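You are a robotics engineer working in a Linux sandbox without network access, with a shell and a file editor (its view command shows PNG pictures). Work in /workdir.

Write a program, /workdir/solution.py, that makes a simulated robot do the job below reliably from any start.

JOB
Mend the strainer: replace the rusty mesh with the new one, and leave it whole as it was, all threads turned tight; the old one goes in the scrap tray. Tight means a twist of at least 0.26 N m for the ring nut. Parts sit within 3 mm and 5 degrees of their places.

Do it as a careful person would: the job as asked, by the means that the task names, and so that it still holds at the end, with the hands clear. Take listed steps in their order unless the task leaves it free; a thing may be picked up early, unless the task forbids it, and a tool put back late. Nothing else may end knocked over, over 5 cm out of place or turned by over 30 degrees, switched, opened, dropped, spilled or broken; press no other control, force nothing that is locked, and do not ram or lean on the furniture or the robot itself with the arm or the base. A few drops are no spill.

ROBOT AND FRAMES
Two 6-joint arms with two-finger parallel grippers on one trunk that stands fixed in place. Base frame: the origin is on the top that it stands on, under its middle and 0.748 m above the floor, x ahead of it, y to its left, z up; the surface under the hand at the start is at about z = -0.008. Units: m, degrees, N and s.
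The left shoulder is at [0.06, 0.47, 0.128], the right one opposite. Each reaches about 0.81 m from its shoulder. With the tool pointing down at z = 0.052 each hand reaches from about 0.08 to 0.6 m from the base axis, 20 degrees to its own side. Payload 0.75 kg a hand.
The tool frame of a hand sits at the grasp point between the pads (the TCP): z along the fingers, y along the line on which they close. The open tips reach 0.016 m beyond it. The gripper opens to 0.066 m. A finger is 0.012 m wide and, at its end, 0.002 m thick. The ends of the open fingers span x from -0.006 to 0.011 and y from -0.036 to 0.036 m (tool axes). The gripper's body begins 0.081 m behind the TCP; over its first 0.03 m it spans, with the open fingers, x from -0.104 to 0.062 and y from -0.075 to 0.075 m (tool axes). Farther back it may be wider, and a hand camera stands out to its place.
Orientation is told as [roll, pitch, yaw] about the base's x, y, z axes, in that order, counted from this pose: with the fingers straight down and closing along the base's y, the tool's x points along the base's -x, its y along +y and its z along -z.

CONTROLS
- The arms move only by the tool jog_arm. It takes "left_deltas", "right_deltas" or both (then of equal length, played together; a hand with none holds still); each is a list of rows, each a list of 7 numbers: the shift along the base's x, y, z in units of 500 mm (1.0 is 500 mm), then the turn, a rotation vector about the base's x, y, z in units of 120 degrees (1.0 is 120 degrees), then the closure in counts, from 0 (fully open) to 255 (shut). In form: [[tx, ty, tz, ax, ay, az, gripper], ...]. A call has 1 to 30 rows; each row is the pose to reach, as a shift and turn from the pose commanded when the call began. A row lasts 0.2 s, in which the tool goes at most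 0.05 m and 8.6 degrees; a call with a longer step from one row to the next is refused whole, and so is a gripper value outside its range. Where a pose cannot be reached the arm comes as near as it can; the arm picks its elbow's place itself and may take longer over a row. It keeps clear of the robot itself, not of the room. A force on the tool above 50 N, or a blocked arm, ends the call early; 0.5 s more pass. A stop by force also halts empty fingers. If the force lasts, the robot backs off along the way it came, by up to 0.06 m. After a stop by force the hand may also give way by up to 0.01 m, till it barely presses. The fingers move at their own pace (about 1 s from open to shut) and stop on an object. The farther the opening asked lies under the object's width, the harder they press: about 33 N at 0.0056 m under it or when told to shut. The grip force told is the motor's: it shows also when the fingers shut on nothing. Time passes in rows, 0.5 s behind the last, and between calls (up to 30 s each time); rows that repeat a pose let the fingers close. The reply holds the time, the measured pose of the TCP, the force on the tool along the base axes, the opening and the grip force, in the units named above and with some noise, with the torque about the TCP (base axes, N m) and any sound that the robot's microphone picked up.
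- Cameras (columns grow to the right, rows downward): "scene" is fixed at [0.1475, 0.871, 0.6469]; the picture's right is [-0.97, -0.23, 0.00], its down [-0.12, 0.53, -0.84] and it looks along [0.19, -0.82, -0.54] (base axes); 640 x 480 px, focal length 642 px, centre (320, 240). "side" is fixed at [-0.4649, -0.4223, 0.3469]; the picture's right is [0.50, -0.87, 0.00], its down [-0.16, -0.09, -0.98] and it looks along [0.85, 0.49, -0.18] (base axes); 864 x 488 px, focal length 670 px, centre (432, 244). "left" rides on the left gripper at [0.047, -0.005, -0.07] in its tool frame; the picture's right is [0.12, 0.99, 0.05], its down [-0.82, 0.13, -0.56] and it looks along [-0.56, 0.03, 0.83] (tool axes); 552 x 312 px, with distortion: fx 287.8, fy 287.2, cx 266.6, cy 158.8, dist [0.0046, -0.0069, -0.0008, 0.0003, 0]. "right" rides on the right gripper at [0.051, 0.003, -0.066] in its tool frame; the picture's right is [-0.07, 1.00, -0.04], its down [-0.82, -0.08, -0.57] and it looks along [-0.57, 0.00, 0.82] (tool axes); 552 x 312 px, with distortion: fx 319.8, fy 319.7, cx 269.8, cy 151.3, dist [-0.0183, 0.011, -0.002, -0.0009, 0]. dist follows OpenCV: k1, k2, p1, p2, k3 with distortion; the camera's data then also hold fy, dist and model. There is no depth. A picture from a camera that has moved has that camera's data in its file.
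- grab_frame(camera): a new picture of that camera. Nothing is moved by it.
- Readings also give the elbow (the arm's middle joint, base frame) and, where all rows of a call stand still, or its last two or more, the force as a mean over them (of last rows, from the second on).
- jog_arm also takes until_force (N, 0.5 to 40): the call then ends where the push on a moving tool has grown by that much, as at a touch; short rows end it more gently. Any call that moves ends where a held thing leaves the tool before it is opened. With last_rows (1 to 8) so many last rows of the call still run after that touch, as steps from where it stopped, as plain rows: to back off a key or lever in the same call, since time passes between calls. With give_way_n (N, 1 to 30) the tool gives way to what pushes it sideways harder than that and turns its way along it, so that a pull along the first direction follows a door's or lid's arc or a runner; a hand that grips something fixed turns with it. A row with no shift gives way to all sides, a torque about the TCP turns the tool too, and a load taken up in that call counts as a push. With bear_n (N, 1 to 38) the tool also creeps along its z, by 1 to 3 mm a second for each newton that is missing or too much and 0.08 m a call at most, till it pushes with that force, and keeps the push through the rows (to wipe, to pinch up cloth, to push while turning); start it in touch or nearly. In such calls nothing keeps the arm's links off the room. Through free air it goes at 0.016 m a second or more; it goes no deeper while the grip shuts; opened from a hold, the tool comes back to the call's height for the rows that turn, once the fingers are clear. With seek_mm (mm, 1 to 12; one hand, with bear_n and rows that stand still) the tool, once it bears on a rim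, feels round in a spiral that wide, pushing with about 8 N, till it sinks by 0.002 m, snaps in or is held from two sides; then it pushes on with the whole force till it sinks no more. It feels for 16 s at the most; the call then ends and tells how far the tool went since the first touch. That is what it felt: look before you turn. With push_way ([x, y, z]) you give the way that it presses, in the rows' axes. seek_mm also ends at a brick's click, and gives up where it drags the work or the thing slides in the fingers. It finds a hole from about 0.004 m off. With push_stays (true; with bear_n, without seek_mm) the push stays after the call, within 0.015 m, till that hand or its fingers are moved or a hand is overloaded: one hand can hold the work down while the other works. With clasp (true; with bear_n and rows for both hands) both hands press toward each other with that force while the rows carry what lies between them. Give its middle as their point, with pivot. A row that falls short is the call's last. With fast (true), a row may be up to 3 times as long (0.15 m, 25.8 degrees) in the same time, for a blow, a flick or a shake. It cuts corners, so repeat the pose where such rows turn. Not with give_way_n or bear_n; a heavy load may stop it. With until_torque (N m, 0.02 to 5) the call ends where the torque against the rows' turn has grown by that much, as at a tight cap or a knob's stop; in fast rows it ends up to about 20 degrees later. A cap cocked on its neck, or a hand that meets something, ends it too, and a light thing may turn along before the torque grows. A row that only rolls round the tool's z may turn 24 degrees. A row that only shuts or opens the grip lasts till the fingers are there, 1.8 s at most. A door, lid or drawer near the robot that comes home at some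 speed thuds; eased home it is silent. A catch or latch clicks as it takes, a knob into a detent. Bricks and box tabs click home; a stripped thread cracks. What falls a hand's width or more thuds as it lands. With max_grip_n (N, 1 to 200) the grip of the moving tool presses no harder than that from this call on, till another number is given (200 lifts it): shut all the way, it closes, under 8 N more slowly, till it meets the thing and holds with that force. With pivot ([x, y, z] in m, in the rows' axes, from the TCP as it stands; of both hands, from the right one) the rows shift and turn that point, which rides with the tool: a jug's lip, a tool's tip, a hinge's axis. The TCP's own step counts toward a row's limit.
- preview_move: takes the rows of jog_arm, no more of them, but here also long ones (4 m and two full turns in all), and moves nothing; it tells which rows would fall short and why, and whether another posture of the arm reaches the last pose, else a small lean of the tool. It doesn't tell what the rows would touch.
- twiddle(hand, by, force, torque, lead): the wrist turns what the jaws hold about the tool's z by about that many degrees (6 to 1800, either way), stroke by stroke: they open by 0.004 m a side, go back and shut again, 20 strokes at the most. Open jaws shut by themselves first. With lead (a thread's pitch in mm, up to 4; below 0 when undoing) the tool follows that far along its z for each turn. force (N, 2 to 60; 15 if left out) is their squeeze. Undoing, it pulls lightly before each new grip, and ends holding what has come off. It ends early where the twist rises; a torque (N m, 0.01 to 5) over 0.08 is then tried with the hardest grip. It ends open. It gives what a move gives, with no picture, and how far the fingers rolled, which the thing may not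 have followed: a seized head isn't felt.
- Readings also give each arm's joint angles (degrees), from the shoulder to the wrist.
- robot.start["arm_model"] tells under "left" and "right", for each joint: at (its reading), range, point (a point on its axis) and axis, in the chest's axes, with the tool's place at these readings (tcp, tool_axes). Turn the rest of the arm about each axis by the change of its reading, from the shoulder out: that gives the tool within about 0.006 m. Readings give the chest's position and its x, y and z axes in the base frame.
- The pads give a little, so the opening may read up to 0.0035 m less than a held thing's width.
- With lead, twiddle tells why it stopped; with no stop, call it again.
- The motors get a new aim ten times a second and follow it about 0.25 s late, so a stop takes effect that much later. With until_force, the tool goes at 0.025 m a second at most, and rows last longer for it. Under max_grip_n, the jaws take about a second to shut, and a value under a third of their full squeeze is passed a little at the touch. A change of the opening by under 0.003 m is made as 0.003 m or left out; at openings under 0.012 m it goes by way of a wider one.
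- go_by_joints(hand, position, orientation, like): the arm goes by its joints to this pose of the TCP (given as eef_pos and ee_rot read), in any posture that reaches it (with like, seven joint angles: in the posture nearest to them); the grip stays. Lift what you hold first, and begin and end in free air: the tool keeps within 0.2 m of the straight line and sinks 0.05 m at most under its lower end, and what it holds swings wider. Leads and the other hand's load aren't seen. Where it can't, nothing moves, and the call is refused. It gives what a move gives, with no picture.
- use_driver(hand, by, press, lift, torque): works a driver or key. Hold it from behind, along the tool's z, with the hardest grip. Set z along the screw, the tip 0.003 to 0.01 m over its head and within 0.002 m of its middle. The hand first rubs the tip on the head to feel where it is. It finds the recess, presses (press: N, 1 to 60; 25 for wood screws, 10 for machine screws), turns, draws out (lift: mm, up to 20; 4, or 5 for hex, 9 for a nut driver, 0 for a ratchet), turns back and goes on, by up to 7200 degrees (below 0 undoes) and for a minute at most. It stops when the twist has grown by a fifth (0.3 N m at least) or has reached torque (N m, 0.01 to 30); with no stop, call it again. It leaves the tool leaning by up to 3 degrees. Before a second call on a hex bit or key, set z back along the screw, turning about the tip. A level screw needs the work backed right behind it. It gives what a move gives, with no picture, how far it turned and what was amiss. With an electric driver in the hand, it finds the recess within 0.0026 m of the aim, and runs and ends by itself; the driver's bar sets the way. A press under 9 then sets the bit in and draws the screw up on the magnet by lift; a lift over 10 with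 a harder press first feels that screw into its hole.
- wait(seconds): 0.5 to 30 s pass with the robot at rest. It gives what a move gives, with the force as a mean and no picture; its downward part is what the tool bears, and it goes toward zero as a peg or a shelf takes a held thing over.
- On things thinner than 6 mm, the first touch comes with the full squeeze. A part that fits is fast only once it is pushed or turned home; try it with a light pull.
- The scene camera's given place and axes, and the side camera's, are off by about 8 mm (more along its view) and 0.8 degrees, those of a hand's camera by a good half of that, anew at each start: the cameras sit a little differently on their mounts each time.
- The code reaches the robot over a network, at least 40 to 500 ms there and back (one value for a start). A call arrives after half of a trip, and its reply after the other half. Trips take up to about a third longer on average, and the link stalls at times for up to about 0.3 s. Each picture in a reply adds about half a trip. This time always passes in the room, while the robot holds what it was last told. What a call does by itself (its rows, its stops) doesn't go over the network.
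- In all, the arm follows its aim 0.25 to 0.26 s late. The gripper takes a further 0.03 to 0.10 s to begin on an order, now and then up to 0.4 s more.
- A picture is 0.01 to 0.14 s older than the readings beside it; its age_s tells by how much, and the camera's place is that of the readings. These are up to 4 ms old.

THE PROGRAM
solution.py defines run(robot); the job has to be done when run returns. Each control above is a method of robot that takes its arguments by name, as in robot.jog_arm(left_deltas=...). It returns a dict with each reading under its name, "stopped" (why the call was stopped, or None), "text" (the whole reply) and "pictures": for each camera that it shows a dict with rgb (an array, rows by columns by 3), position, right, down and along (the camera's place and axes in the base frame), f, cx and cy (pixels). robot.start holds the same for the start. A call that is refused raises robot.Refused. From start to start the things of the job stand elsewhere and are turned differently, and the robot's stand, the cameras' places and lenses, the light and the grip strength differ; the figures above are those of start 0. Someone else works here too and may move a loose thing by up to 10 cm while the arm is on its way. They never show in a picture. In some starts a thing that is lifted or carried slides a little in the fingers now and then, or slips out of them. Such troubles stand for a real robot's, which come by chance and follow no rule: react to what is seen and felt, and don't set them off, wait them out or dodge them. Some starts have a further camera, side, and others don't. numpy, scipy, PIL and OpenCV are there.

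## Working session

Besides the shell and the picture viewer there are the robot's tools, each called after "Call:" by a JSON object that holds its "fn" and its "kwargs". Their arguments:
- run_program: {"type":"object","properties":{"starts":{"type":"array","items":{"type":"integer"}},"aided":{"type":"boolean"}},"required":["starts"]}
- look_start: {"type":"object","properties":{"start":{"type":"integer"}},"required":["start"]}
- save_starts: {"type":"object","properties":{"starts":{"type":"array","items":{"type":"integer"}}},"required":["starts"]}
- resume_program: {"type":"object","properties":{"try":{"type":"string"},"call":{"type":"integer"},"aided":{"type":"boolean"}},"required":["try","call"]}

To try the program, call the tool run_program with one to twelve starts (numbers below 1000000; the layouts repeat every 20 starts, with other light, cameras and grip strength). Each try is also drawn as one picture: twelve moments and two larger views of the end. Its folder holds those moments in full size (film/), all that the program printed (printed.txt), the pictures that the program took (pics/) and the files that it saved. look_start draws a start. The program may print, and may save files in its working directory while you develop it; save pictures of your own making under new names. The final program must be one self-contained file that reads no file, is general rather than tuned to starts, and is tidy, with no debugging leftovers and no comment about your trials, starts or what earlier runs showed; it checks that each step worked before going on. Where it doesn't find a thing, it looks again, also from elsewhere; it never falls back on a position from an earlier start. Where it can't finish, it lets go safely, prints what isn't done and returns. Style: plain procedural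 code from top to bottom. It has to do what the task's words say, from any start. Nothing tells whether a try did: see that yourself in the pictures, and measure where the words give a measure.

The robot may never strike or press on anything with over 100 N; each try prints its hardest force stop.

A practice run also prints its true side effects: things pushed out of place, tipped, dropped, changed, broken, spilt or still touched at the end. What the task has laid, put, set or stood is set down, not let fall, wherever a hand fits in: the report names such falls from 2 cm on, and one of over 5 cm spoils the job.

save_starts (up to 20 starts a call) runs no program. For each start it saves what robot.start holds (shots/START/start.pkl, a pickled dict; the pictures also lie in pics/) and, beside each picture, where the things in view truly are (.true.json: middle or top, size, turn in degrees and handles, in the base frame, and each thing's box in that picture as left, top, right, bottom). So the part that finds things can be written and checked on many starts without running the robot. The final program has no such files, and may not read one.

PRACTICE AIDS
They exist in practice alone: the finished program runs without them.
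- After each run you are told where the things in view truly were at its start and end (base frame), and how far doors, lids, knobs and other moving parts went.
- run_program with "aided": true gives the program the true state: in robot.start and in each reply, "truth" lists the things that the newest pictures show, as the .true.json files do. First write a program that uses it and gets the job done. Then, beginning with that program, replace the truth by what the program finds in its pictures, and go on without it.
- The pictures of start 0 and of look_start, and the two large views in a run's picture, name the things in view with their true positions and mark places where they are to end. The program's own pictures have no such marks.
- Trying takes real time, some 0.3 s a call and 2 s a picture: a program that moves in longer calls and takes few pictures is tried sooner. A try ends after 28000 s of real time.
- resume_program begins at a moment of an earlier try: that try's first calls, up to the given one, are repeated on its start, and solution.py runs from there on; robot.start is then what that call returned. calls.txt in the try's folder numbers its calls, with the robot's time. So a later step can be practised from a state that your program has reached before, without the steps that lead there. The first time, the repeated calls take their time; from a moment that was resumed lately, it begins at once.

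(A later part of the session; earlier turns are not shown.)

```bash
cd /workdir; cat v3/e_find.py
```

```text
# ---------------------------------------------------------------- finding things

FAINT, DIM, SEEN, SURE = 0.13, 0.16, 0.2, 0.27


def lose(hand):
    """Note that the held part has left the fingers; over the head, it has sunk onto that."""
    held, S.held[hand] = S.held[hand], None
    S.last_seen[held.name] = np.r_[place(hand)[:2], floor(hand)]
    if norm((place(hand) - S.head[hand])[:2]) < 10 and PARTS[held.name].stage == S.stage + 1:
        set_stage(S.stage + 1)


def between_pads(origin, axes):
    """A part's pose in the tool's axes once the pads have centred it."""
    return origin * [1, 0, 1], turn([0, bearing(axes[::-2, 2]), 0])


def refit(view, held):
    """How a held part sits now; it may have swung or slid in the fingers."""
    def fit_from(origin, axes, spread):
        return track(view, held.stack, origin, axes, spread, (view.tcp - origin) @ axes[:, 2])

    narrow, wide = (1, 0.7, 1, 0.7, 1.5, 0.01), (4, 1, 5, 2, 9, 0.01)
    near = fit_from(view.tcp + view.tool @ held.origin, view.tool @ held.axes, narrow)
    origin, axes = between_pads(held.origin, held.axes)
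    origin, axes = view.tcp + view.tool @ origin, view.tool @ axes
    overlap = PARTS[held.name].height + 16 - (view.tcp - origin) @ axes[:, 2]
    slid = best(judge(view, held.stack, origin - z * axes[:, 2], axes) for z in np.arange(0, max(overlap, 3), 0.5)).origin
    far = best([fit_from(origin, axes, wide), fit_from(slid, axes, narrow), fit_from(slid, axes, wide)])
    return far if far.score > near.score + 0.07 else near


def watch(hand):
    """Take a picture; if the hand holds a part, note how that now sits and leave it out of the view."""
    view, held = look(hand), S.held[hand]
    if held:
        if opening(hand) < 5:
            raise Trouble("the %s has left the fingers" % held.name)
        fit = refit(view, held)
        if norm(view.tool.T @ (fit.origin - view.tcp) - held.origin) > 4: print("SLID", held.name, view.tool.T @ (fit.origin - view.tcp) - held.origin)  # DBG
        held.origin, held.axes = view.tool.T @ (fit.origin - view.tcp), view.tool.T @ fit.axes
        shadow = np.zeros(view.hidden.shape, np.uint8)
        cv2.fillConvexPoly(shadow, cv2.convexHull(pixels_of(view, hull(held.stack, fit.origin, fit.axes)).astype(np.int32)), 1)
        view.hidden |= cv2.dilate(shadow, np.ones((9, 9))) > 0
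    return view


def windows(hand):
    """Where the camera best sees past the fingers and their load: so many open pixels round a ray in the tool's axes."""
    if not S.held[hand]:
        return [(0, np.array([-0.4, 0, 1]))]
    view, found = watch(hand), []
    room = cv2.distanceTransform(np.uint8(~view.hidden), cv2.DIST_L2, 5)
    for columns in (range(90, 270, 5), range(275, 455, 5)):
        column, row = max(itertools.product(columns, range(30, 100, 5)), key=lambda pixel: room[pixel[::-1]])
        found.append((room[row, column], rays_of(view, [column, row])[0] @ view.tool))
    return found


def gaze(hand, spot, height, yaw=None):
    """Look at a spot from at least this far above it."""
    R, eye, options = posture(outward(hand, spot) if yaw is None else yaw), S.mount[hand][0], []
    for room, ray in windows(hand):
        p = spot + height * UP
        for _ in range(3):
            wanted = spot - R @ (eye + ray * (p[2] - spot[2] - eye[2]) / ray[2])
            p = drawn_in(hand, np.r_[wanted[:2] * max(1, 155 / norm(wanted[:2])), wanted[2]], R)
            p[2] = max(p[2], safe_height(hand, p, p))
        options.append((3 * min(room, 60) - 2 * norm(p - wanted) + min(norm(p[:2]), 200) - stretch(hand, p) / 4, *p))
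    travel(hand, drawn_in(hand, np.array(max(options)[1:]), R), R)
    return watch(hand)


def in_work_area(hand, spot):
    return -40 < spot[0] < (S.head[hand][0] + 190 if hand in S.head else 400) and abs(spot[1]) < 380


def search(hand, near, height, detect, what):
    """Look at a place, then from higher up all round it, until a picture shows the thing."""
    spots = spots_round(near, ((0, 1), (100, 5), (190, 8)), outward(hand, near) + 180)
    for spot, above in [(near, height)] + [(spot, 235 - near[2]) for spot in spots if in_work_area(hand, spot)]:
        found = detect(gaze(hand, spot, above))
        if found is not None:
            return found
    raise Trouble("the %s is nowhere to be seen" % what)


def close_fits(view, stack, places, spread, pivot, least=SEEN):
    """Close fits at the best of the scanned places, where the picture bears them out."""
    places = sorted(places, key=lambda entry: -entry[0])[:10]
    fits = [track(view, stack, origin, axes, spread, pivot) for _, origin, axes in places]
    return [fit for fit in fits if fit.score > least]


def has_colour(view, name, origin, axes):
    """Whether enough of a placed part has the part's colour."""
    kind = PARTS[name]
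    looks = kind if axes[2, 2] > 0.9 else LYING[kind.shape]
    pixels = pixels_of(view, np.vstack([rim(radius, z, 12)[0] for radius, z in looks.patch]) @ axes.T + origin)
    return lookup(coloured(view, kind.colour), pixels).sum() > looks.share * max(lookup(~view.hidden, pixels).sum(), 6)


def shows_bore(view, fit):
    """Whether a placed mesh is dark where the camera should see into it."""
    way = fit.axes[:, 2]
    ends = [end for end, out in ((fit.origin, -way), (fit.origin + PARTS["new mesh"].height * way, way))
            if (view.eye - end) @ out > 0.4 * norm(view.eye - end)]
    return all(lookup(coloured(view, "dark"), pixels_of(view, end)) for end in ends)


def detect_part(view, name, near, reach, least=DIM, yaws=np.linspace(0, 360, 19, endpoint=False)):
    """A loose part near a place: standing, or lying at one of these yaws with at least this score."""
    kind, ground = PARTS[name], np.r_[near[:2], floor(view.hand)]

    def likely(origin, axes):
        middle = origin + axes[:, 2] * kind.height / 2
        mirage = any(norm(middle - middle_of(name, fit)) < 20 and abs(axes[:, 2] @ fit.axes[:, 2]) > 0.95 for fit in S.mirages)
        beside_head = norm((middle - S.head[view.hand])[:2]) > 53 and in_work_area(view.hand, middle)
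        return beside_head and not mirage and has_colour(view, name, origin, axes)

    def fits_near(stack, poses, spread, score):
        places = [entry for pose in poses for entry in scan(view, stack, *pose, reach) if entry[0] > FAINT and likely(*entry[1:])]
        return close_fits(view, stack, places, spread, kind.height / 2, score)

    fits = fits_near(kind.stack, [(ground, np.eye(3))], (2, 2, 3, 1, 1, 0.01), SEEN)
    if kind.shape in LYING:
        attitudes = [about_z(yaw) @ turn([0, LYING[kind.shape].slant, 0]) for yaw in yaws]
        poses = [(ground + 8 * UP - axes[:, 2] * kind.height / 2, axes) for axes in attitudes]
        lying = fits_near(LYING[kind.shape].stack, poses, (4, 2, 2, 4, 1, 0.01), least)
        fits += [fit for fit in lying if fit.weakest > 0.04 and (name == "plug" or shows_bore(view, fit))]
    return clearest(fit for fit in fits if fit.seen > 0.7 and likely(fit.origin, fit.axes))


def middle_of(name, fit):
    return fit.origin + fit.axes[:, 2] * PARTS[name].height / 2


def stands(fit):
    return fit.axes[2, 2] > 0.9


def lying_axes(yaw, tilt, bank):
    """Tool axes for a part that lies along this yaw; the bank leans the hand to the side."""
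    return turn(about_z(yaw)[:, 0] * bank) @ posture(yaw, tilt)


def lying_stance(hand, name, fit):
    """How much room and reach the hand lacks at a lying part, with the yaw, tilt and bank that suit it best."""
    middle, others, options = middle_of(name, fit), obstacles(hand, [name]), []
    ways_in = [(0, 35), (0, 25), (180, -25)] if name == "plug" else itertools.product((0, 180), (35, 20, 5))
    for (flip, tilt), bank in itertools.product(ways_in, (-15, 0, 15)):
        yaw = bearing(-fit.axes[:, 2]) + flip
        R, way = lying_axes(yaw, tilt, bank), about_z(yaw)[:, 0]
        lack = max(0, abs(wrap(yaw - outward(hand, middle))) + 1.3 * abs(tilt) - 165)
        for distance in (0, 45, 85):
            p = middle - 17 * way + 10 * UP - distance * R[:, 2]
            reach = stretch(hand, p, R)
            lack = max(lack, 10 + distance / 4 - clearance(p, R, PARTS[name].gape, others), 185 - reach, reach + 45 - WRIST_REACH)
        options.append((tilt / 3 - abs(bank) / 5 - lack, lack, yaw, tilt, bank))
    return max(options)[1:]


def confirm(hand, name, fit):
    """Look at a find from close by; a lying mesh shows best by its dark bore."""
    middle = middle_of(name, fit)
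    if stands(fit) or name == "plug":
        found = detect_part(gaze(hand, middle, PARTS[name].height + 45), name, middle, 45, FAINT)
    else:
        yaw = lying_stance(hand, name, fit)[1]
        view = gaze(hand, middle - 80 * about_z(yaw)[:, 0], 100, yaw)
        found = detect_part(view, name, middle, 45, FAINT, yaw + np.arange(-20, 21, 4))
    print("confirm", middle, fit.score, fit.weakest, stands(fit), found and (middle_of(name, found), found.score, found.weakest, stands(found)))  # DBG
    if not found:
        S.mirages.append(fit)
    return found


def find_part(hand, name):
    """Search for a loose part and make sure of it."""
    S.loose.pop(name, None)
    S.mirages = []

    def detect(view):
        ahead = spots_at(view, [270, 110], floor(hand))[0]
        fit = detect_part(view, name, S.last_seen.get(name, view.tcp), 45) or detect_part(view, name, ahead, view.eye[2], FAINT)
        close = view.tcp[2] - floor(hand) < PARTS[name].height + 100
        return fit if not fit or close and stands(fit) else confirm(hand, name, fit)

    known = name in S.last_seen
    near = S.last_seen[name] if known else S.head[hand] + [-55, -70, 0]
    fit = search(hand, near, PARTS[name].height + 70 if known else 235, detect, name)
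    S.loose[name] = S.last_seen[name] = np.r_[middle_of(name, fit)[:2], floor(hand)]
    return fit


def along_ray(view, stack, fit, pivot):
    """A mesh shows its distance badly: more fits, begun nearer to the camera and farther from it."""
    ray = fit.origin + pivot * fit.axes[:, 2] - view.eye
    return [track(view, stack, fit.origin + step * ray / norm(ray), fit.axes, (1.7, 1.7, 2, 2.5, 2.5, 0.01), pivot) for step in range(-18, 19, 3)]


def follow(view, name, fit, reach):
    """Refresh the pose of a loose part, which has to be within this reach of where it was."""
    kind = PARTS[name]
    spread, least = ((2, 2, 0.5 if name == "plug" else 2.5, 0.5, 0.5, 0.01), SEEN) if stands(fit) else ((2.5, 2, 2, 3, 0.5, 0.01), FAINT)
    stack = kind.stack if stands(fit) else LYING[kind.shape].stack
    places = scan(view, stack, fit.origin, fit.axes, 20) + [(1, fit.origin, fit.axes)]
    fits = close_fits(view, stack, places, spread, kind.height / 2, least)
    found = max(fits, key=lambda other: other.score - norm(other.origin - fit.origin) / 300, default=None)
    if found and not stands(fit):
        found = best(along_ray(view, stack, found, kind.height / 2))
    if not found or found.score < DIM or norm((found.origin - fit.origin)[:2]) > reach:
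        raise Trouble("the %s is not where it was" % name)
    return found


def note_head(view, fit):
    """Take over the head's place, for both hands if it has moved far, and, as it stands upright, the lean of the hand."""
    hand, level = view.hand, turn_onto(fit.axes[:, 2], UP)
    swing = about_z(outward(hand, view.tcp))
    S.lean[hand] = swing.T @ level @ swing @ S.lean[hand]
    S.head[hand] = view.tcp + level @ (fit.origin - view.tcp)
    S.heading[hand] = bearing(fit.axes[:, 0])
    if norm((S.head.get(OTHER[hand], S.head[hand]) - S.head[hand])[:2]) > 35:
        S.head[OTHER[hand]], S.heading[OTHER[hand]] = np.r_[S.head[hand][:2], floor(OTHER[hand])], S.heading[hand]
    view.tool, view.axes, view.eye = level @ view.tool, level @ view.axes, view.tcp + level @ (view.eye - view.tcp)


def fit_head(view, spread):
    """The head about where it was; it may have slid and turned a little."""
    head, heading = S.head[view.hand], S.heading[view.hand]
    fit = track(view, S.stack, head, about_z(heading), spread, 60)
    if fit.score < SURE:
        rough = best(track(view, S.stack, head, about_z(heading + angle), (8, 8, *spread[2:5], 5), 60) for angle in range(-36, 37, 12))
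        fit = best([fit, track(view, S.stack, rough.origin, rough.axes, spread, 60)])
    return fit


def sight_head(view, spread=(2.5, 2.5, 1.5, 0.3, 0.3, 2.5)):
    """Refresh the head's place, unless the hand's load hides it."""
    seen = judge(view, S.stack, S.head[view.hand], about_z(S.heading[view.hand])).seen
    if seen > 0.11:
        fit = fit_head(view, spread)
        if fit.score > min(SEEN, seen):
            note_head(view, fit)
        elif seen > 0.25:
            raise Trouble("the strainer is not where it was")


def detect_head(view):
    """The strainer anywhere in a picture: by its knob, or else by its round parts."""
    hand = view.hand
    if S.stage == WHOLE:
        _, _, sizes, middles = cv2.connectedComponentsWithStats(coloured(view, "red").astype(np.uint8))
        spots = spots_at(view, middles, floor(hand) + 146)
        areas = sizes[:, 4] * (((spots - view.eye) @ view.axes[:, 2]) / view.picture["f"]) ** 2
        feet, pivot, spread = spots[(areas > 800) & (areas < 4000) & (sizes[:, 4] > 400)] - 146 * UP, 146, (8, 8, 8, 3, 3, 5)
    else:
        round_parts = {name: foot for name, foot in S.stack.items() if name != "head"}
        places = sorted(scan(view, round_parts, S.head[hand], np.eye(3), 160), key=lambda entry: -entry[0])
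        feet, pivot, spread = [origin for _, origin, _ in places[:3]], 60, (3, 3, 4, 1.5, 1.5, 5)
    fits = [track(view, S.stack, foot, about_z(heading), spread, pivot) for foot in feet[:4] for heading in range(-180, 0, 15)]
    fits = close_fits(view, S.stack, [(fit.score, fit.origin, fit.axes) for fit in fits], (3, 3, 3, 1, 1, 2), pivot)
    return best(fit for fit in fits if fit.seen > (0.3 if S.held[hand] else 0.6))


def find_head(hand, yaw=None):
    """Get a good look at the strainer, searching for it if need be."""
    def detect(view):
        fit = detect_head(view)
        if fit:
            note_head(view, fit)
        return fit

    for _ in range(3):
        if hand in S.head:
            view = gaze(hand, S.head[hand] + 60 * UP, 150 if S.stage == WHOLE else 115, yaw)
            fit = fit_head(view, (6, 6, 5, 1.3, 1.3, 5))
            if fit.score > SEEN + 0.03 and fit.seen > 0.25:
                note_head(view, fit)
                sight_head(view)
                return view
        near = S.head.get(hand, next(iter(S.head.values()), np.array([210.0, 30, 0])))
        search(hand, near + 60 * UP, 180, detect, "strainer")
    raise Trouble("the strainer cannot be made out")


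def square_up(hand):
    """Find how far the hand is truly rolled from its reading, by how the head shifts as the hand moves aside."""
    p, R, head = place(hand), tool_axes(hand), S.head[hand]
    aside = max((p + 75 * way * R[:, 1] for way in (-1, 1)), key=lambda q: norm(q[:2]))
    glide(hand, drawn_in(hand, aside, R), R)
    sight_head(watch(hand), (5, 5, 2, 0.1, 0.1, 2))
    step = place(hand) - p
    error = wrap(bearing(step) - bearing(step + head - S.head[hand]))
    print("skew", hand, error, step, S.head[hand] - head)  # DBG
    if abs(error) < 9:
        S.skew[hand] -= error
        S.heading[hand] += error
        S.head[hand] = p + about_z(error) @ (head - p)


def gauge(view, name):
    """How far above its seat and how aslant a part sits on the head; None if it is not there."""
    head, kind = S.head[view.hand], PARTS[name]
    shape = max(kind.stack, key=kind.stack.get)
    fit = track(view, {shape: 0}, head + SEATS[shape] * UP, np.eye(3), (0.3, 0.3, 3, 2.5, 2.5, 0.01), 8)
    fit.origin = fit.origin - kind.stack[shape] * fit.axes[:, 2]
    print("gauge", name, fit.score, has_colour(view, name, fit.origin, fit.axes), fit.origin[2] - head[2] - SEATS[kind.shape], norm(turn_of(turn_onto(fit.axes[:, 2], UP))))  # DBG
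    if fit.score < SEEN or not has_colour(view, name, fit.origin, fit.axes):
        return None
    return fit.origin[2] - head[2] - SEATS[kind.shape], norm(turn_of(turn_onto(fit.axes[:, 2], UP)))


CELL, CELLS = 5.0, 141


def cells_round(middle):
    """The cells of a level map round a place."""
    steps = (np.arange(CELLS) - CELLS // 2) * CELL
    return middle + np.stack([*np.meshgrid(steps, steps, indexing="ij"), np.zeros((CELLS, CELLS))], -1)


def detect_tray(view):
    """The middle of the tray's floor: a yellow patch of its size with the board round it."""
    cells = cells_round(np.r_[view.tcp[:2], floor(view.hand) + 12])
    pixels = pixels_of(view, cells)
    yellow, board, seen = [lookup(mask, pixels).astype(np.float32) for mask in (coloured(view, "yellow"), coloured(view, "board"), ~view.hidden)]
    radius = np.hypot(*np.mgrid[-19:20, -19:20]) * CELL
    disc, border = radius < 58, (radius > 76) & (radius < 95)
    score = cv2.filter2D(2 * yellow - seen, -1, disc / disc.sum())
    score *= cv2.filter2D(board - 0.3 * seen - yellow, -1, border / border.sum()) > 0
    index = np.unravel_index(score.argmax(), score.shape)
    return cells[index] - 8 * UP if score[index] > 0.55 else None


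def find_tray(hand):
    near = S.head[hand] + [80, -170, 0] if S.tray is None else S.tray
    S.tray = search(hand, near, 220, detect_tray, "scrap tray")


def fitter(name):
    """The hand that takes this part off the head and puts it on."""
    return S.worker if name == "bowl" else "left" if name == "plug" else "right"


def free_spot(hand, name):
    """A bare place on the board, well away from the head, where this hand can put a part for its fitter to fetch."""
    head = S.head[hand]
    cells, free = cells_round(head), np.zeros((CELLS, CELLS), bool)
    p = np.r_[head[:2], max(head[2] + 210, safe_height(hand, head, head))]
    travel(hand, drawn_in(hand, p, DOWN), posture(outward(hand, head)))
    for angle in (0, 50, 100, 150):
        roll(hand, -np.sign(outward(hand, head)) * angle - wrist(hand))
        view = watch(hand)
        free |= lookup(cv2.medianBlur(coloured(view, "board").astype(np.uint8), 5), pixels_of(view, cells)) > 0
    roll(hand, -outward(hand, head) - wrist(hand))
    room = cv2.distanceTransform(free.astype(np.uint8), cv2.DIST_L2, 5) * CELL
    for spot, radius, _ in obstacles(hand):
        room = np.minimum(room, np.linalg.norm((cells - spot)[..., :2], axis=2) - radius)
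    away, *reaches = [np.linalg.norm((cells - spot)[..., :2], axis=2) for spot in (head, shoulder(hand), shoulder(fitter(name)))]
    usable = (away > 95 + PARTS[name].radius) & (np.minimum(*reaches) > 260) & (np.maximum(*reaches) < 540)
    merit = np.where(usable, np.minimum(room, 70) - away / 15 - np.abs(cells - head)[..., 0] / 20, -np.inf)
    index = np.unravel_index(merit.argmax(), merit.shape)
    if room[index] < PARTS[name].radius + 12:
        raise Trouble("there is no room to put the %s down" % name)
    return cells[index]
```

```bash
cd /workdir; cat v3/f_handle.py
```

```text
# ---------------------------------------------------------------- handling parts

MEETING = np.array([200.0, 0.0, 265.0])


def upright(hand, spot, R):
    """The tool pose near these axes at which the held part stands on a spot; with none, the TCP is there."""
    held = S.held[hand]
    if not held:
        return spot, R
    R = turn_onto(R @ held.axes[:, 2], UP) @ R
    return spot - R @ held.origin, R


def seize(hand, name, origin, axes, awry=False):
    """Shut the fingers on a part that has this pose. A plug held by its spigot, the wider end, is held awry."""
    kind = PARTS[name]
    p, R = place(hand), tool_axes(hand)
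    excess = grip(hand, 0) - kind.width
    if abs(excess) > 4:
        grip(hand, kind.gape)
        raise Trouble("the fingers missed the %s" % name)
    origin, axes = between_pads(R.T @ (origin - p), R.T @ axes)
    awry = awry or name == "plug" and excess > 1
    S.held[hand] = types.SimpleNamespace(name=name, stack=dict(kind.carried), origin=origin, axes=axes, awry=awry)
    S.loose.pop(name, None)


def release(hand):
    """Let the held part go and rise clear of it."""
    kind = PARTS[S.held[hand].name]
    ease(hand)
    p, R, top = place(hand), tool_axes(hand), hull(S.held[hand].stack, *held_pose(hand))[:, 2].max()
    S.held[hand] = None
    grip(hand, kind.gape)
    glide(hand, drawn_in(hand, np.r_[p[:2], top + 30], R), R, 10)


def close_in(hand, name, foot, R):
    """The last step before a grip: the plug's short handle is found by touching the disc under it."""
    if name == "plug":
        grip(hand, 20)
        if not feel(hand, foot + 18 * UP, R, 6):
            raise Trouble("the fingers did not meet the plug")


def take(hand, name, tilt=0.0):
    """Pick up a loose part."""
    kind = PARTS[name]
    fit = find_standing(hand, name)
    above = fit.origin + (kind.height + 35) * UP
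    R = stance(hand, fit.origin + kind.hold * UP, kind.gape, max(tilt, tilt_for(hand, above)), but=[name])
    travel(hand, above, R)
    for height, across in ((kind.height + 25, 2), (kind.height + 12, 1.2), (kind.hold, 0.8), (kind.hold, 1.2)):
        fit.axes = np.eye(3)
        fit = follow(watch(hand), name, fit, 30 if height > kind.height + 10 else 7)
        settle(hand, fit.origin + height * UP, R, across)
        if height > kind.height + 20:
            grip(hand, kind.gape)
    close_in(hand, name, fit.origin, R)
    seize(hand, name, fit.origin, np.eye(3))
    watch(hand)
    glide(hand, place(hand) + 30 * UP, R, 10)
    watch(hand)
    if S.held[hand].awry:
        raise Trouble("the %s stood upside down" % name)


def take_lying(hand, name, fit):
    """Pick up a lying part by one end: a plug with the finger tips at its disc, a mesh with them on the ground."""
    kind, middle = PARTS[name], middle_of(name, fit)
    lack, yaw, tilt, bank = lying_stance(hand, name, fit)
    print("lying", name, middle, yaw, tilt, bank, lack)  # DBG
    if lack > 32:
        raise Trouble("the hand does not get at the lying %s" % name)
    R = lying_axes(yaw, tilt, bank)
    travel(hand, middle - 30 * about_z(yaw)[:, 0] - 85 * R[:, 2], R)
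    grip(hand, kind.gape)
    for distance, above in ((45, 0), (18, 4), (3, 7)):
        fit = follow(watch(hand), name, fit, 10 + distance / 2)
        yaw += wrap(bearing(fit.axes[:, 2]) - yaw, 180)
        R, way = lying_axes(yaw, tilt, bank), about_z(yaw)[:, 0]
        offset = 2 * fit.axes[:, 2] - 13 * R[:, 2] if name == "plug" else (tilt / 7 - 22) * way + 11 * np.cross(way, R[:, 1]) + above * UP
        p = middle_of(name, fit) + offset - distance * R[:, 2]
        settle(hand, p, R, 1.5)
    fit = follow(watch(hand), name, fit, 10)
    grip(hand, kind.width + 12)
    if name == "plug":
        seize(hand, name, fit.origin, fit.axes)
    elif feel(hand, p - 25 * UP, R, 5):
        ease(hand)
        seize(hand, name, middle_of(name, fit) + way * kind.height / 2, turn_onto(UP, -way), awry=True)
    else:
        raise Trouble("the fingers did not get down to the %s" % name)
    glide(hand, place(hand) - 60 * R[:, 2], R, 10)
    watch(hand)


def ready_place(hand):
    return MEETING + [35, 175 * SIDE[hand], 0]


def detect_offer(view, stack, origin, axes, reach):
    """The part that the other hand holds out, within this reach of a guess."""
    def merit(fit):
        return fit.score - 0.02 * norm(fit.origin - origin) / reach - 0.12 * norm(fit.axes[:, 2] - axes[:, 2])

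    places = [entry for z in np.linspace(-0.5, 0.5, 5) * reach for entry in scan(view, stack, origin + z * axes[:, 2], axes, reach, axes[:, :2])]
    fits = close_fits(view, stack, places + [(1, origin, axes)], (4, 4, 6, 2.5, 2.5, 0.01), 0)
    if not fits:
        raise Trouble("the %s hand does not see what is held out" % view.hand)
    return max(fits + along_ray(view, stack, max(fits, key=merit), 0), key=merit)


def reach_for_offer(hand, stack, origin, axes, facing, depths):
    """Bring the TCP to these depths along a part that is held out; it goes on only where two looks agree."""
    fit = detect_offer(watch(hand), stack, origin, axes, 55)
    for _ in range(10):
        R = turn_onto(facing[:, 2], fit.axes[:, 2]) @ facing
        settle(hand, fit.origin + R @ [15 if depths[0] < -30 else 0, 0, depths[0]], R, 1.5, 1.5)
        before, fit = fit, detect_offer(watch(hand), stack, fit.origin, fit.axes, 30 if depths[0] < -20 else 8)
        print("apart", depths[0], fit.score, tool_axes(hand).T @ (fit.origin - place(hand)))  # DBG
        depths = depths[1:] if norm(fit.origin - before.origin) < 4 + abs(depths[0]) / 8 else depths
        if not depths:
            return fit
    raise Trouble("the %s hand does not get to what is held out" % hand)


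def hand_over(giver, name):
    """One hand holds a part out sideways, foot first; the other grips that end and draws it out of the fingers or off its plug."""
    taker, held, shape = OTHER[giver], S.held[giver], PARTS[name].shape
    toward, foot = np.array([0.0, SIDE[giver], 0.0]), held.stack[shape]
    if held.name == name:
        stack, depths = {shape + " end": 0}, [-50, -30, -18, -7] if name == "plug" else [-50, -25, -8, 7]
    else:
        stack, depths = {shape: 0, "plug": -foot}, [-50, -25, -8, 4, 13]
    offer = posture(-90 * SIDE[giver], 35) if shape == "mesh" and held.awry else DOWN
    offer, facing = turn_onto(offer @ held.axes[:, 2], toward) @ offer, turn_onto(-UP, toward) @ DOWN
    grip(taker, WIDE)
    for hand in (giver, taker):
        travel(hand, ready_place(hand), DOWN)
    S.at_work = set(HANDS)
    try:
        glide(giver, MEETING - offer @ (held.origin + foot * held.axes[:, 2]), offer)
        glide(taker, MEETING - 85 * toward + 30 * facing[:, 0], facing)
        watch(giver)
        origin, axes = held_pose(giver)
        fit = reach_for_offer(taker, stack, origin + foot * axes[:, 2], axes, facing, depths)
        seize(taker, name, fit.origin + PARTS[name].height * fit.axes[:, 2], fit.axes @ DOWN)
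        if held.name == name:
            S.held[giver] = None
            grip(giver, WIDE)
        glide(taker, place(taker) - 45 * fit.axes[:, 2], tool_axes(taker), 3)
        del held.stack[shape]
    finally:
        for hand in (taker, giver):
            glide(hand, ready_place(hand), DOWN)
    for hand in HANDS:
        watch(hand)


def find_standing(hand, name):
    """Find a loose part; one that lies is first stood up."""
    for _ in range(3):
        take_turn(hand)
        grip(hand, WIDE)
        fit = find_part(hand, name)
        if stands(fit):
            return fit
        set_aside(OTHER[hand])
        take_turn(hand)
        take_lying(hand, name, fit)
        set_aside(hand)
    raise Trouble("the %s does not stay upright" % name)


def set_aside(hand):
    """Stand what the hand holds on the board; what it holds awry is passed to the other hand for that."""
    if S.held[hand] and S.held[hand].awry:
        hand_over(hand, S.held[hand].name)
        hand = OTHER[hand]
    if S.held[hand]:
        take_turn(hand)
        put_down(hand, free_spot(hand, S.held[hand].name))


def put_down(hand, spot):
    """Stand the held part on a spot."""
    name = S.held[hand].name
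    kind = PARTS[name]
    R = stance(hand, spot + kind.hold * UP, kind.gape, but=["tray"] if name == "old mesh" else [])
    spot = spot - min(S.held[hand].stack.values()) * UP
    travel(hand, *upright(hand, spot + 35 * UP, R))
    watch(hand)
    glide(hand, *upright(hand, spot + 12 * UP, R), 10)
    if not feel(hand, *upright(hand, spot - 20 * UP, R), 6):
        raise Trouble("the %s found no footing" % name)
    S.loose[name] = S.last_seen[name] = held_pose(hand)[0]
    release(hand)


def head_stance(hand, height):
    """Tool axes for work on the head, with its pipes to either side of the picture where the reach allows."""
    p = S.head[hand] + height * UP
    tilt = tilt_for(hand, p)
    offset = wrap(S.heading[hand] + 90 - outward(hand, p), 180)
    return posture(outward(hand, p) + (0 if tilt else offset), tilt)


def hover(hand, height, R, across=0.7):
    """Bring the held part's foot, or else the TCP, onto the head's axis at this height."""
    for _ in range(4):
        settle(hand, *upright(hand, S.head[hand] + height * UP, R), across)
        view = watch(hand)
        sight_head(view)
        miss = upright(hand, S.head[hand] + height * UP, R)[0] - place(hand)
        if norm(miss[:2]) < across + 0.2 and abs(miss[2]) < 2.5:
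            break
    return view


def come_over(hand, height, R):
    travel(hand, *upright(hand, S.head[hand] + height * UP, R))
    sight_head(watch(hand), (5, 5, 4, 1, 1, 4))
    hover(hand, height, R, 1.5)


def lift_off(hand, name):
    """Draw the uppermost part off the head."""
    kind = PARTS[name]
    foot = S.stack[kind.shape]
    grip(hand, WIDE)
    find_head(hand)
    R = head_stance(hand, foot + kind.hold + kind.draw)
    come_over(hand, foot + kind.height + 28, R)
    grip(hand, kind.gape)
    hover(hand, foot + kind.hold, R, 0.9)
    close_in(hand, name, S.head[hand] + foot * UP, R)
    seize(hand, name, S.head[hand] + foot * UP, np.eye(3))
    p = place(hand)
    glide(hand, p + 12 * UP, R, 3)
    for _ in range(6):
        if place(hand)[2] < p[2] + 8:
            nudge(hand, 3)
    view, rise = watch(hand), place(hand)[2] - p[2]
    fits = [track(view, {"head": 0}, S.head[hand] + z * UP, about_z(S.heading[hand]), (2, 2, 1.5, 1, 1, 3)) for z in (0, rise)]
    print("lift", name, rise, support(hand), *[x for fit in fits for x in (fit.score, fit.origin - S.head[hand])])  # DBG
    if rise < 8 or best(fits).origin[2] > S.head[hand][2] + 0.6 * rise:
        feel(hand, p - 3 * UP, R, 6)
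        release(hand)
        raise Trouble("the %s does not come off" % name)
    set_stage(kind.stage - 1)
    for _ in range(3):
        rest_of_way = S.head[hand][2] + foot + kind.draw - held_pose(hand)[0][2]
        if rest_of_way > 7:
            glide(hand, drawn_in(hand, np.r_[p[:2], place(hand)[2] + rest_of_way], R), R, 6)
            watch(hand)


def pass_gate(hand, before, behind, leeway, R):
    """Line the held part up at one height and lower it past another; where it catches, try a little to the side."""
    if held_pose(hand)[0][2] > S.head[hand][2] + before + 15:
        feel(hand, *upright(hand, S.head[hand] + (before + 4) * UP, R), 7, 5)
    for offset in spots_round(np.zeros(3), ((0, 1), (leeway, 5), (1.9 * leeway, 8))):
        hover(hand, before, R, 0.6)
        feel(hand, *upright(hand, S.head[hand] + offset + (behind - 1) * UP, R), 8)
        print("gate", S.held[hand].name, held_pose(hand)[0] - S.head[hand], behind)  # DBG
        if held_pose(hand)[0][2] < S.head[hand][2] + behind:
            return
    raise Trouble("the %s does not go in" % S.held[hand].name)


def carry_height(name):
    """The TCP's height over the board when it holds this part just clear of the head."""
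    kind = PARTS[name]
    return SEATS[kind.shape] + kind.hold + kind.draw


def can_seat(hand, name):
    """Whether the hand holds this part in such a way that it can bring it upright over the head."""
    if not S.held[hand] or S.held[hand].name != name:
        return False
    p, R = upright(hand, S.head[hand] + (carry_height(name) - PARTS[name].hold) * UP, head_stance(hand, carry_height(name)))
    return stretch(hand, p, as_read(hand, p, R)) < WRIST_REACH - 2


def seat(hand, name):
    """Lower the held part onto the head and push it home."""
    kind = PARTS[name]
    home = SEATS[kind.shape]
    find_head(hand, yaw_of(head_stance(hand, carry_height(name))))
    R = head_stance(hand, carry_height(name))
    come_over(hand, home + kind.draw, R)
    for before, behind, leeway in kind.gates:
        pass_gate(hand, home + before, home + behind, leeway, R)
    if not feel(hand, *upright(hand, S.head[hand] + (home - 8) * UP, R), 8):
        raise Trouble("the %s missed its seat" % name)
    feel(hand, place(hand) - 15 * UP, tool_axes(hand), kind.push)
    print("seat", name, held_pose(hand)[0] - S.head[hand])  # DBG
    set_stage(kind.stage)
    release(hand)
```

```bash
cd /workdir; cat v3/g_job.py; cat v3/dbg.py; cat v3/pre.py
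```

```text
# ---------------------------------------------------------------- the ring nut

PITCH, RING_WIDTH, BOWL_WIDTH, STROKE = 2.0, 55, 38.5, 150
RING_LOOSE, RING_NEAR, RING_DEEP = 53.0, 47.2, 46.5
MOUTH_RADIUS, MOUTH_HEIGHT = 15.9, 60
TIGHT, FIRM = 0.26, 0.42


def straddle(hand):
    """Lower the open hand over the knob; gives the height that it reads when its palm touches."""
    take_turn(hand)
    grip(hand, WIDE)
    find_head(hand)
    R = head_stance(hand, 180)
    come_over(hand, 180, R)
    hover(hand, 125, R, 1.5)
    hover(hand, 85, R, 0.9)
    if not feel(hand, S.head[hand] + 70 * UP, R, 5, 1.5):
        raise Trouble("the hand did not meet the knob")
    print("palm", place(hand) - S.head[hand])  # DBG
    return place(hand)[2]


def swivel(hand, angle, height):
    """Roll the wrist of the open hand to this angle, at this height round the bowl; gives the tool's upright axes."""
    glide(hand, np.r_[place(hand)[:2], height], posture(yaw_of(tool_axes(hand))))
    roll(hand, angle - wrist(hand))
    sight_head(watch(hand), (3, 3, 1.5, 0.5, 0.5, 6))
    return posture(yaw_of(tool_axes(hand)))


def ring_and_bowl(hand):
    """In the tool's axes: where the ring nut lies, and how far off its middle the bowl's mouth shows through the clear wall."""
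    view, stack = watch(hand), {"ring": S.stack["ring"] - MOUTH_HEIGHT}
    ring = track(view, stack, S.head[hand] + MOUTH_HEIGHT * UP, np.eye(3), (1.5, 1.5, 1, 0.1, 0.1, 0.01)).origin
    angles, steps = np.radians(np.arange(-66, 67, 2)), np.linspace(-2, 2, 81)
    ways = np.c_[np.cos(angles), np.sin(angles)]
    points = ring + (MOUTH_RADIUS + steps)[:, None] * (ways @ view.tool[:, :2].T * [1, 1, 0])[:, None]
    blue = view.picture["rgb"] @ np.float32([-0.35, 0, 1])
    fan = cv2.remap(blue, pixels_of(view, points).astype(np.float32), None, cv2.INTER_CUBIC, borderMode=cv2.BORDER_REPLICATE)
    edge, shift = steps[np.gradient(cv2.GaussianBlur(fan, (0, 0), sigmaX=6, sigmaY=1.5), axis=1).argmax(1)], np.zeros(2)
    for loss in ("soft_l1", "cauchy"):
        shift = least_squares(lambda x: ways @ x - edge, shift, loss=loss, f_scale=0.15).x
    return (view.tool.T @ (ring - view.tcp))[:2], shift


def grip_ring(hand, start, height):
    """Take hold of the ring nut at this height, with the wrist rolled to this angle."""
    for _ in range(3):
        R = swivel(hand, start, height + 7)
        hover(hand, height + 2 - floor(hand), R, 0.9)
        for _ in range(4):
            settle(hand, np.r_[S.head[hand][:2], height], R, 1.1, 0.6)
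            rest(hand)
            if -0.8 < place(hand)[2] - height < 0.6 and norm((place(hand) - S.head[hand])[:2]) < 1.5:
                break
        print("grip", place(hand) - np.r_[S.head[hand][:2], height], S.heading[hand] - S.first_heading)  # DBG
        if abs(grip(hand, RING_WIDTH - 7) - RING_WIDTH) < 3:
            return
        grip(hand, WIDE)
        height -= 0.7
    raise Trouble("the fingers miss the ring nut")


def centre_bowl(hand, palm):
    """Lightly pinch the loose bowl from two sides by turns until it shows in the nut's middle from both.
    The hand stands a little off the axis, so that rolling the wrist shifts the fingers finely."""
    centred = False
    for side in range(8):
        R = swivel(hand, 90 * (side % 2), palm + 14)
        settle(hand, np.r_[(S.head[hand] - 3 * R[:, 0])[:2], palm + 11], R, 0.6, 1)
        rest(hand)
        rec = []  # DBG
        for pinches in range(12):
            ring, bowl = ring_and_bowl(hand)
            rec.append('%.2f,%.2f(%.1f)' % (*bowl, ring[1]))  # DBG
            if centred and abs(bowl[1]) < 0.13:
                print("  pinch", *rec)  # DBG
                return
            centred = abs(bowl[1]) < 0.11
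            if centred:
                break
            roll(hand, bearing([8, bowl[1] if pinches else -ring[1]]))
            grip(hand, BOWL_WIDTH)
            grip(hand, BOWL_WIDTH + 8)
        grip(hand, WIDE)
        print("  pinch", *rec)  # DBG


def bear(hand, force):
    """Press on the strainer with this force, which keeps it from turning on the board."""
    for _ in range(8):
        if abs(force - support(hand)) > 3:
            roll(hand, 0, press=np.clip(force - support(hand), -12, 12))


def turn_ring(hand, angle, step, force):
    """One part of a stroke, in which the hand follows the thread and keeps its push; gives how far it turned."""
    rise, before = min(angle / 360 * PITCH, RING_LOOSE - S.stack["ring"]), wrist(hand)
    roll(hand, angle, step, rise, 0.6 * (force - support(hand)))
    if opening(hand) < RING_WIDTH - 4:
        raise Trouble("the fingers slipped off the ring nut")
    turned = wrist(hand) - before
    S.stack["ring"] = np.clip(S.stack["ring"] + turned / 360 * PITCH, RING_DEEP, RING_LOOSE)
    return turned


def leave_ring(hand):
    rest(hand)
    grip(hand, WIDE)


def crack_loose(hand):
    """Start the held ring nut turning back, slowly and pressing hard."""
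    bear(hand, 25)
    for _ in range(4):
        turn_ring(hand, 6, 2, 25)
    if twist(hand) < -0.3:
        raise Trouble("the ring nut sticks")


def unscrew():
    hand = S.worker
    palm, undone = straddle(hand), 0
    for _ in range(12):
        grip_ring(hand, -STROKE, palm + 3)
        if not undone:
            crack_loose(hand)
        bear(hand, 8)
        while wrist(hand) < STROKE - 5 and not fell_short():
            undone += turn_ring(hand, min(60, STROKE - wrist(hand)), 15, 8)
        leave_ring(hand)
        if undone > 1380:
            return
    raise Trouble("the ring nut does not come undone")


def slack():
    """How far the ring nut may still be turned quickly."""
    return (S.stack["ring"] - RING_NEAR) / PITCH * 360


def run_down(hand, palm):
    """Turn the ring nut down in long strokes to just short of its seat."""
    for _ in range(10):
        if slack() < 10:
            return
        grip_ring(hand, STROKE, palm + 3.5 + slack() / 300)
        bear(hand, 8)
        while slack() > 5 and wrist(hand) > 5 - STROKE and place(hand)[2] > palm + 1 and twist(hand) < TIGHT and not fell_short():
            turn_ring(hand, -min(45, wrist(hand) + STROKE, slack()), 15, 8)
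        if twist(hand) > TIGHT:
            S.stack["ring"] = RING_NEAR
        leave_ring(hand)


def head_turn(hand):
    """How far the head has been turned clockwise on the board."""
    return wrap(S.first_heading - S.heading[hand], 180)


def tighten(hand, palm):
    """Turn on in small steps until the twist is well above the one asked for; that margin shrinks while pads or head slip.
    The palm is kept off the knob, so that all the twist goes into the ring nut. Gives the nut's height where it last ran free."""
    idle, wanted, free = [0.05], FIRM, S.stack["ring"]
    for _ in range(8):
        grip_ring(hand, 30, palm + 3.4)
        if head_turn(hand) > 20:
            raise Trouble("the head turns along with the ring nut")
        bear(hand, 9)
        efforts = 0
        while wrist(hand) > -STROKE and place(hand)[2] > palm + 1 and efforts < 9 and not fell_short():
            turn_ring(hand, -1.8, 2, 10 + 1.5 * efforts)
            if twist(hand) < np.median(idle) + 0.1:
                idle.append(twist(hand))
                free = S.stack["ring"]
            elif twist(hand) > np.median(idle) + 0.18:
                efforts += 1
                nudge(hand, rows=3)
                print("tight", twist(hand), np.median(idle), wanted, place(hand)[2] - palm, support(hand), (RING_LOOSE - free) * 180)  # DBG
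                if twist(hand) > np.median(idle) + wanted and place(hand)[2] > palm + 1:
                    return free
                wanted = max(wanted - 0.012, TIGHT + 0.05)
        leave_ring(hand)
    raise Trouble("the ring nut does not get tight")


def screw():
    """The ring nut seats at its proper height only on a centred bowl; where it runs deeper, it is backed off for another go."""
    hand = S.worker
    palm = straddle(hand)
    run_down(hand, palm)
    for goes_left in reversed(range(5)):
        centre_bowl(hand, palm)
        if tighten(hand, palm) > RING_DEEP + 0.15 or not goes_left or head_turn(hand) > 10:
            break
        S.stack["ring"] = RING_DEEP
        crack_loose(hand)
        turn_ring(hand, -slack(), 15, 8)
        leave_ring(hand)
    leave_ring(hand)


# ---------------------------------------------------------------- the job

def begin(robot):
    S.robot, S.reply = robot, robot.start
    S.arm = {hand: arm_model(robot.start, hand) for hand in HANDS}
    S.lean = {hand: np.eye(3) for hand in HANDS}
    S.skew, S.closure, S.held = dict.fromkeys(HANDS, 0.0), dict.fromkeys(HANDS, 0), dict.fromkeys(HANDS)
    S.aim = {hand: forward(hand, read_joints(hand) + 0.67 * SAG)[:2] for hand in HANDS}
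    S.strain = {hand: np.zeros(6) for hand in HANDS}
    S.white = {hand: white_of(robot.start["pictures"][hand]) for hand in HANDS}
    S.mount, S.told_mount, S.head, S.heading, S.loose, S.last_seen = {}, {}, {}, {}, {}, {}
    S.tray, S.mirages, S.at_work, S.troubled = None, [], set(HANDS), False
    set_stage(WHOLE)
    for hand in HANDS:
        calibrate(hand, robot.start["pictures"][hand])


def survey():
    for hand in HANDS:
        take_turn(hand)
        find_head(hand)
        square_up(hand)
    S.worker = min(HANDS, key=lambda hand: stretch(hand, S.head[hand]))
    S.first_heading = S.heading[S.worker]
    find_tray("right")
    find_standing("right", "new mesh")


def open_up():
    """Undo the ring nut and set the bowl aside, with the nut and the knob on it."""
    hand = S.worker
    if S.stage == WHOLE:
        unscrew()
        spot = free_spot(hand, "bowl")
        lift_off(hand, "bowl")
        put_down(hand, spot)
    set_aside(hand)


def draw_plug():
    take_turn("left")
    if S.stage == PLUGGED:
        lift_off("left", "plug")


def free_old_mesh():
    """Take the old mesh off the head or, where it has come along with the plug, off that."""
    if S.held["right"] or "old mesh" in S.last_seen:
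        return
    hanging = S.held["left"].stack if S.held["left"] else {}
    hanging["mesh"] = SEATS["mesh"] - SEATS["plug"]
    take_turn("right")
    set_stage(BARE)
    if gauge(find_head("right"), "old mesh"):
        del hanging["mesh"]
        set_stage(MESHED)
        lift_off("right", "old mesh")
    elif S.held["left"]:
        hand_over("left", "old mesh")


def scrap():
    take_turn("right")
    for _ in range(5):
        find_tray("right")
        if S.held["right"]:
            put_down("right", S.tray)
        elif norm((middle_of("old mesh", find_part("right", "old mesh")) - S.tray)[:2]) < 45:
            return
        else:
            take("right", "old mesh")
    raise Trouble("the old mesh has not been seen in the tray")


def fit_part(name):
    """Put a part on the head and see that it sits there; if it sits badly, it is taken off again."""
    kind, hand = PARTS[name], fitter(name)
    take_turn(hand)
    if S.stage < kind.stage:
        if not can_seat(hand, name):
            set_aside(hand)
            take(hand, name, tilt_for(hand, S.head[hand] + carry_height(name) * UP))
        seat(hand, name)
    else:
        find_head(hand)
    if name == "bowl":
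        S.stack["ring"] = RING_LOOSE
    view = watch(hand)
    sight_head(view)
    sitting = gauge(view, name) or gauge(find_head(hand), name)
    if not sitting:
        set_stage(kind.stage - 1)
        S.last_seen[name] = S.head[hand]
        raise Trouble("the %s is not on the head" % name)
    if sitting[0] > (3.5 if name == "bowl" else 8) or sitting[1] > 9:
        lift_off(hand, name)
        raise Trouble("the %s sat badly" % name)


def press_plug():
    """Press on the plug's disc with both finger tips until plug and mesh are home."""
    hand = "left"
    find_head(hand)
    R = head_stance(hand, 150)
    for force in (26, 33, 40):
        come_over(hand, 140, R)
        hover(hand, SEATS["plug"] + PARTS["plug"].hold, R, 0.9)
        close_in(hand, "plug", S.head[hand] + SEATS["plug"] * UP, R)
        feel(hand, place(hand) - 15 * UP, tool_axes(hand), force)
        ease(hand)
        grip(hand, PARTS["plug"].gape)
        rise, slant = gauge(hover(hand, 145, R, 2), "plug") or (np.inf, np.inf)
        if rise < 2.4 and slant < 3:
            return
    if rise > 4 or slant > 5:
        raise Trouble("the plug does not go home")


def clear_hands():
    for hand in HANDS:
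        set_aside(hand)
    take_turn(None)


def recover():
    """After trouble: see what is still held, open the empty hands, rise clear of everything and finish standing a part up."""
    S.reply = S.robot.wait(seconds=1.5)
    for hand in HANDS:
        if S.held[hand] and opening(hand) < 5:
            lose(hand)
        if hand in S.at_work:
            ease(hand)
            if not S.held[hand]:
                grip(hand, WIDE)
            p, R = place(hand), tool_axes(hand)
            glide(hand, drawn_in(hand, np.r_[p[:2], max(p[2], safe_height(hand, p, p))], R), R, 10)
    for hand, held in dict(S.held).items():
        if held and (held.awry or hand != fitter(held.name)):
            set_aside(hand)


def attempt(step, *arguments):
    """Do a step, several times over if need be; tells whether it worked."""
    for _ in range(6):
        try:
            if S.troubled:
                recover()
            S.troubled = False
            step(*arguments)
            return True
        except (Trouble, S.robot.Refused) as trouble:
            print("Trouble: %s." % trouble)
            S.troubled = True
    return False


def run(robot):
    begin(robot)
    steps = [
        ("find the parts", survey),
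        ("open the strainer", open_up),
        ("draw the plug", draw_plug),
        ("take the old mesh out", free_old_mesh),
        ("put the old mesh in the tray", scrap),
        ("fit the new mesh", fit_part, "new mesh"),
        ("fit the plug", fit_part, "plug"),
        ("press the plug home", press_plug),
        ("fit the bowl", fit_part, "bowl"),
        ("tighten the ring nut", screw),
    ]
    stuck = False
    for text, step, *arguments in steps:
        if stuck or not attempt(step, *arguments):
            print("Not done: %s." % text)
            stuck = stuck or step is not scrap
    if not attempt(clear_hands):
        print("Not done: take the hands clear.")


import pickle, copy, sys, zlib, base64, traceback
np.set_printoptions(suppress=True, precision=1, linewidth=200)
LOG, MOVES, STEPS, TRUTH, CALLS = [], [], [], {}, [0]
def _who():
    f, o = sys._getframe(2), []
    while f and f.f_code.co_name not in ('attempt', 'run'):
        if not f.f_code.co_name.startswith(('_', '<')): o.append(f.f_code.co_name)
        f = f.f_back
    return '/'.join(o[::-1])
def _state(): return copy.deepcopy({k: x for k, x in vars(S).items() if k not in ('robot', 'reply')})
def _reply(): return {k: x for k, x in S.reply.items() if k not in ('pictures', 'truth', 'arm_model')}
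def _truth(r):
    for t in r.get('truth') or []: TRUTH[t['name']] = dict(t, t=r.get('t'))
def look(hand):
    r = S.robot.grab_frame(camera=hand); _truth(r)
    v = make_view(hand, r['pictures'][hand], opening(hand))
    pic = dict(v.picture); pic['rgb'] = cv2.imencode('.jpg', pic['rgb'], [cv2.IMWRITE_JPEG_QUALITY, 97, cv2.IMWRITE_JPEG_SAMPLING_FACTOR, cv2.IMWRITE_JPEG_SAMPLING_FACTOR_444])[1]
    LOG.append(dict(hand=hand, picture=pic, width=opening(hand), truth=r.get('truth'), reply=_reply(), tag=_who(), state=_state(), fits=[], move=len(MOVES)))
    v.log = LOG[-1]
    return v
_track = track
def track(view, stack, origin, axes, spread, pivot=0.0):
    f = _track(view, stack, origin, axes, spread, pivot)
    if hasattr(view, 'log'): view.log['fits'].append(dict(by=_who().split('/')[-1], stack=dict(stack), guess=origin, origin=f.origin, axes=f.axes, score=f.score, seen=f.seen, eye=view.eye, cam=view.axes))
    return f
_play = play
def play(hand, poses):
    q0, l0, a0 = read_joints(hand), lead(hand), S.aim[hand][0]
    try: _play(hand, poses)
    finally:
        MOVES.append(dict(hand=hand, q0=q0, l0=l0, q1=read_joints(hand), l1=lead(hand), n=len(poses), t=S.reply['t'], F=S.reply[hand + '_contact_force'], T=S.reply[hand + '_ft_torque'], tw=twist(hand), by=_who(), w=opening(hand), heard=S.reply.get('heard'), stopped=S.reply['stopped'], p=place(hand), R=tool_axes(hand), head=S.head.get(hand), aim=S.aim[hand][0], foot=held_pose(hand)[0] if S.held[hand] else None))
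        if S.reply['stopped'] or S.reply.get('heard'): print('   !!', S.reply['t'], hand, _who(), S.reply['stopped'], S.reply.get('heard'))
_attempt = attempt
def attempt(step, *arguments):
    STEPS.append(dict(state=_state(), reply=_reply(), look=len(LOG), move=len(MOVES), name=step.__name__, args=arguments))
    if RESUME and len(STEPS) <= RESUME[0]: return
    if len(STEPS) > STOP: raise SystemError('stop')
    print('#%d' % (len(STEPS) - 1), step.__name__, *arguments[:2], 't', S.reply['t'], 'L', len(LOG), 'M', len(MOVES))
    return _attempt(step, *arguments)
_begin = begin
def begin(robot):
    if RESUME: vars(S).update(pickle.loads(zlib.decompress(base64.b64decode(RESUME[1])))); S.robot = robot
    else: _begin(robot)
_run = run
_print = print
OUT = []
def print(*a): OUT.append(' '.join('%.2f' % x if isinstance(x, float) else str(x) for x in a))
def run(robot):
    try: _run(robot)
    except Exception: OUT.append('END ' + (traceback.format_exc()[-500:] if sys.exc_info()[0] is not SystemError else ""))
    finally:
        for n, x in (('log', LOG), ('moves', MOVES), ('steps', STEPS)): pickle.dump(x, open(n + '.pkl', 'wb'))
        open('out.txt', 'w').write('\n'.join(OUT) + '\n')
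        _print('\n'.join(o[:300] for o in OUT if o.startswith(('Trouble', 'END', 'Not done'))), 'steps', len(STEPS), 't', S.reply['t'], 'L', len(LOG), 'M', len(MOVES))
import sys,glob,json,pickle,copy,os
sys.path.insert(0,'/workdir')
for _f in sorted(glob.glob('/workdir/v3/[a-z]_*.py')): exec(compile(open(_f).read(),_f,'exec'))
from mont import mont
np.set_printoptions(suppress=True,linewidth=200,precision=1)
def load(run,what='log'): return pickle.load(open(glob.glob('/workdir/runs/%s/%s.pkl'%(run.replace(':','_start'),what))[0],'rb'))
def picture(l):
    p=dict(l['picture'])
    if p['rgb'].ndim<3: p['rgb']=cv2.imdecode(p['rgb'],1)
    return p
def restore(l):
    vars(S).update(copy.deepcopy(l['state'])); S.reply=l['reply']; return make_view(l['hand'],picture(l),l['width'])
def big(rgb,s): return cv2.resize(rgb,None,fx=s,fy=s,interpolation=cv2.INTER_CUBIC)
def draw(im,uv,col,s,r=1):
    for u in np.reshape(uv,(-1,2)):
        if np.isfinite(u).all() and abs(u).max()<3000: cv2.circle(im,tuple(np.round(((u+.5)*s-.5)*8).astype(int)),int(8*r),col,-1,cv2.LINE_AA,3)
def label(im,t,y=14): cv2.putText(im,str(t),(3,y),0,.45,(255,0,255),1,cv2.LINE_AA); return im
def shown(l,s=1,fits=True):
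    v=restore(l); im=big(v.picture['rgb'],s); best={}
    for f in l.get('fits',[]) if fits else []:
        k=tuple(f['stack'])
        if k not in best or f['score']>best[k]['score']: best[k]=f
    for j,(f,c) in enumerate(zip(best.values(),((0,255,0),(0,255,255),(255,255,0),(255,0,0)))):
        v.eye,v.axes=f['eye'],f['cam']; draw(im,outline(v,f['stack'],f['origin'],f['axes'])[1],c,s,.8); label(im,'%s %.2f'%('+'.join(f['stack']),f['score']),30+14*j)
    return im
```

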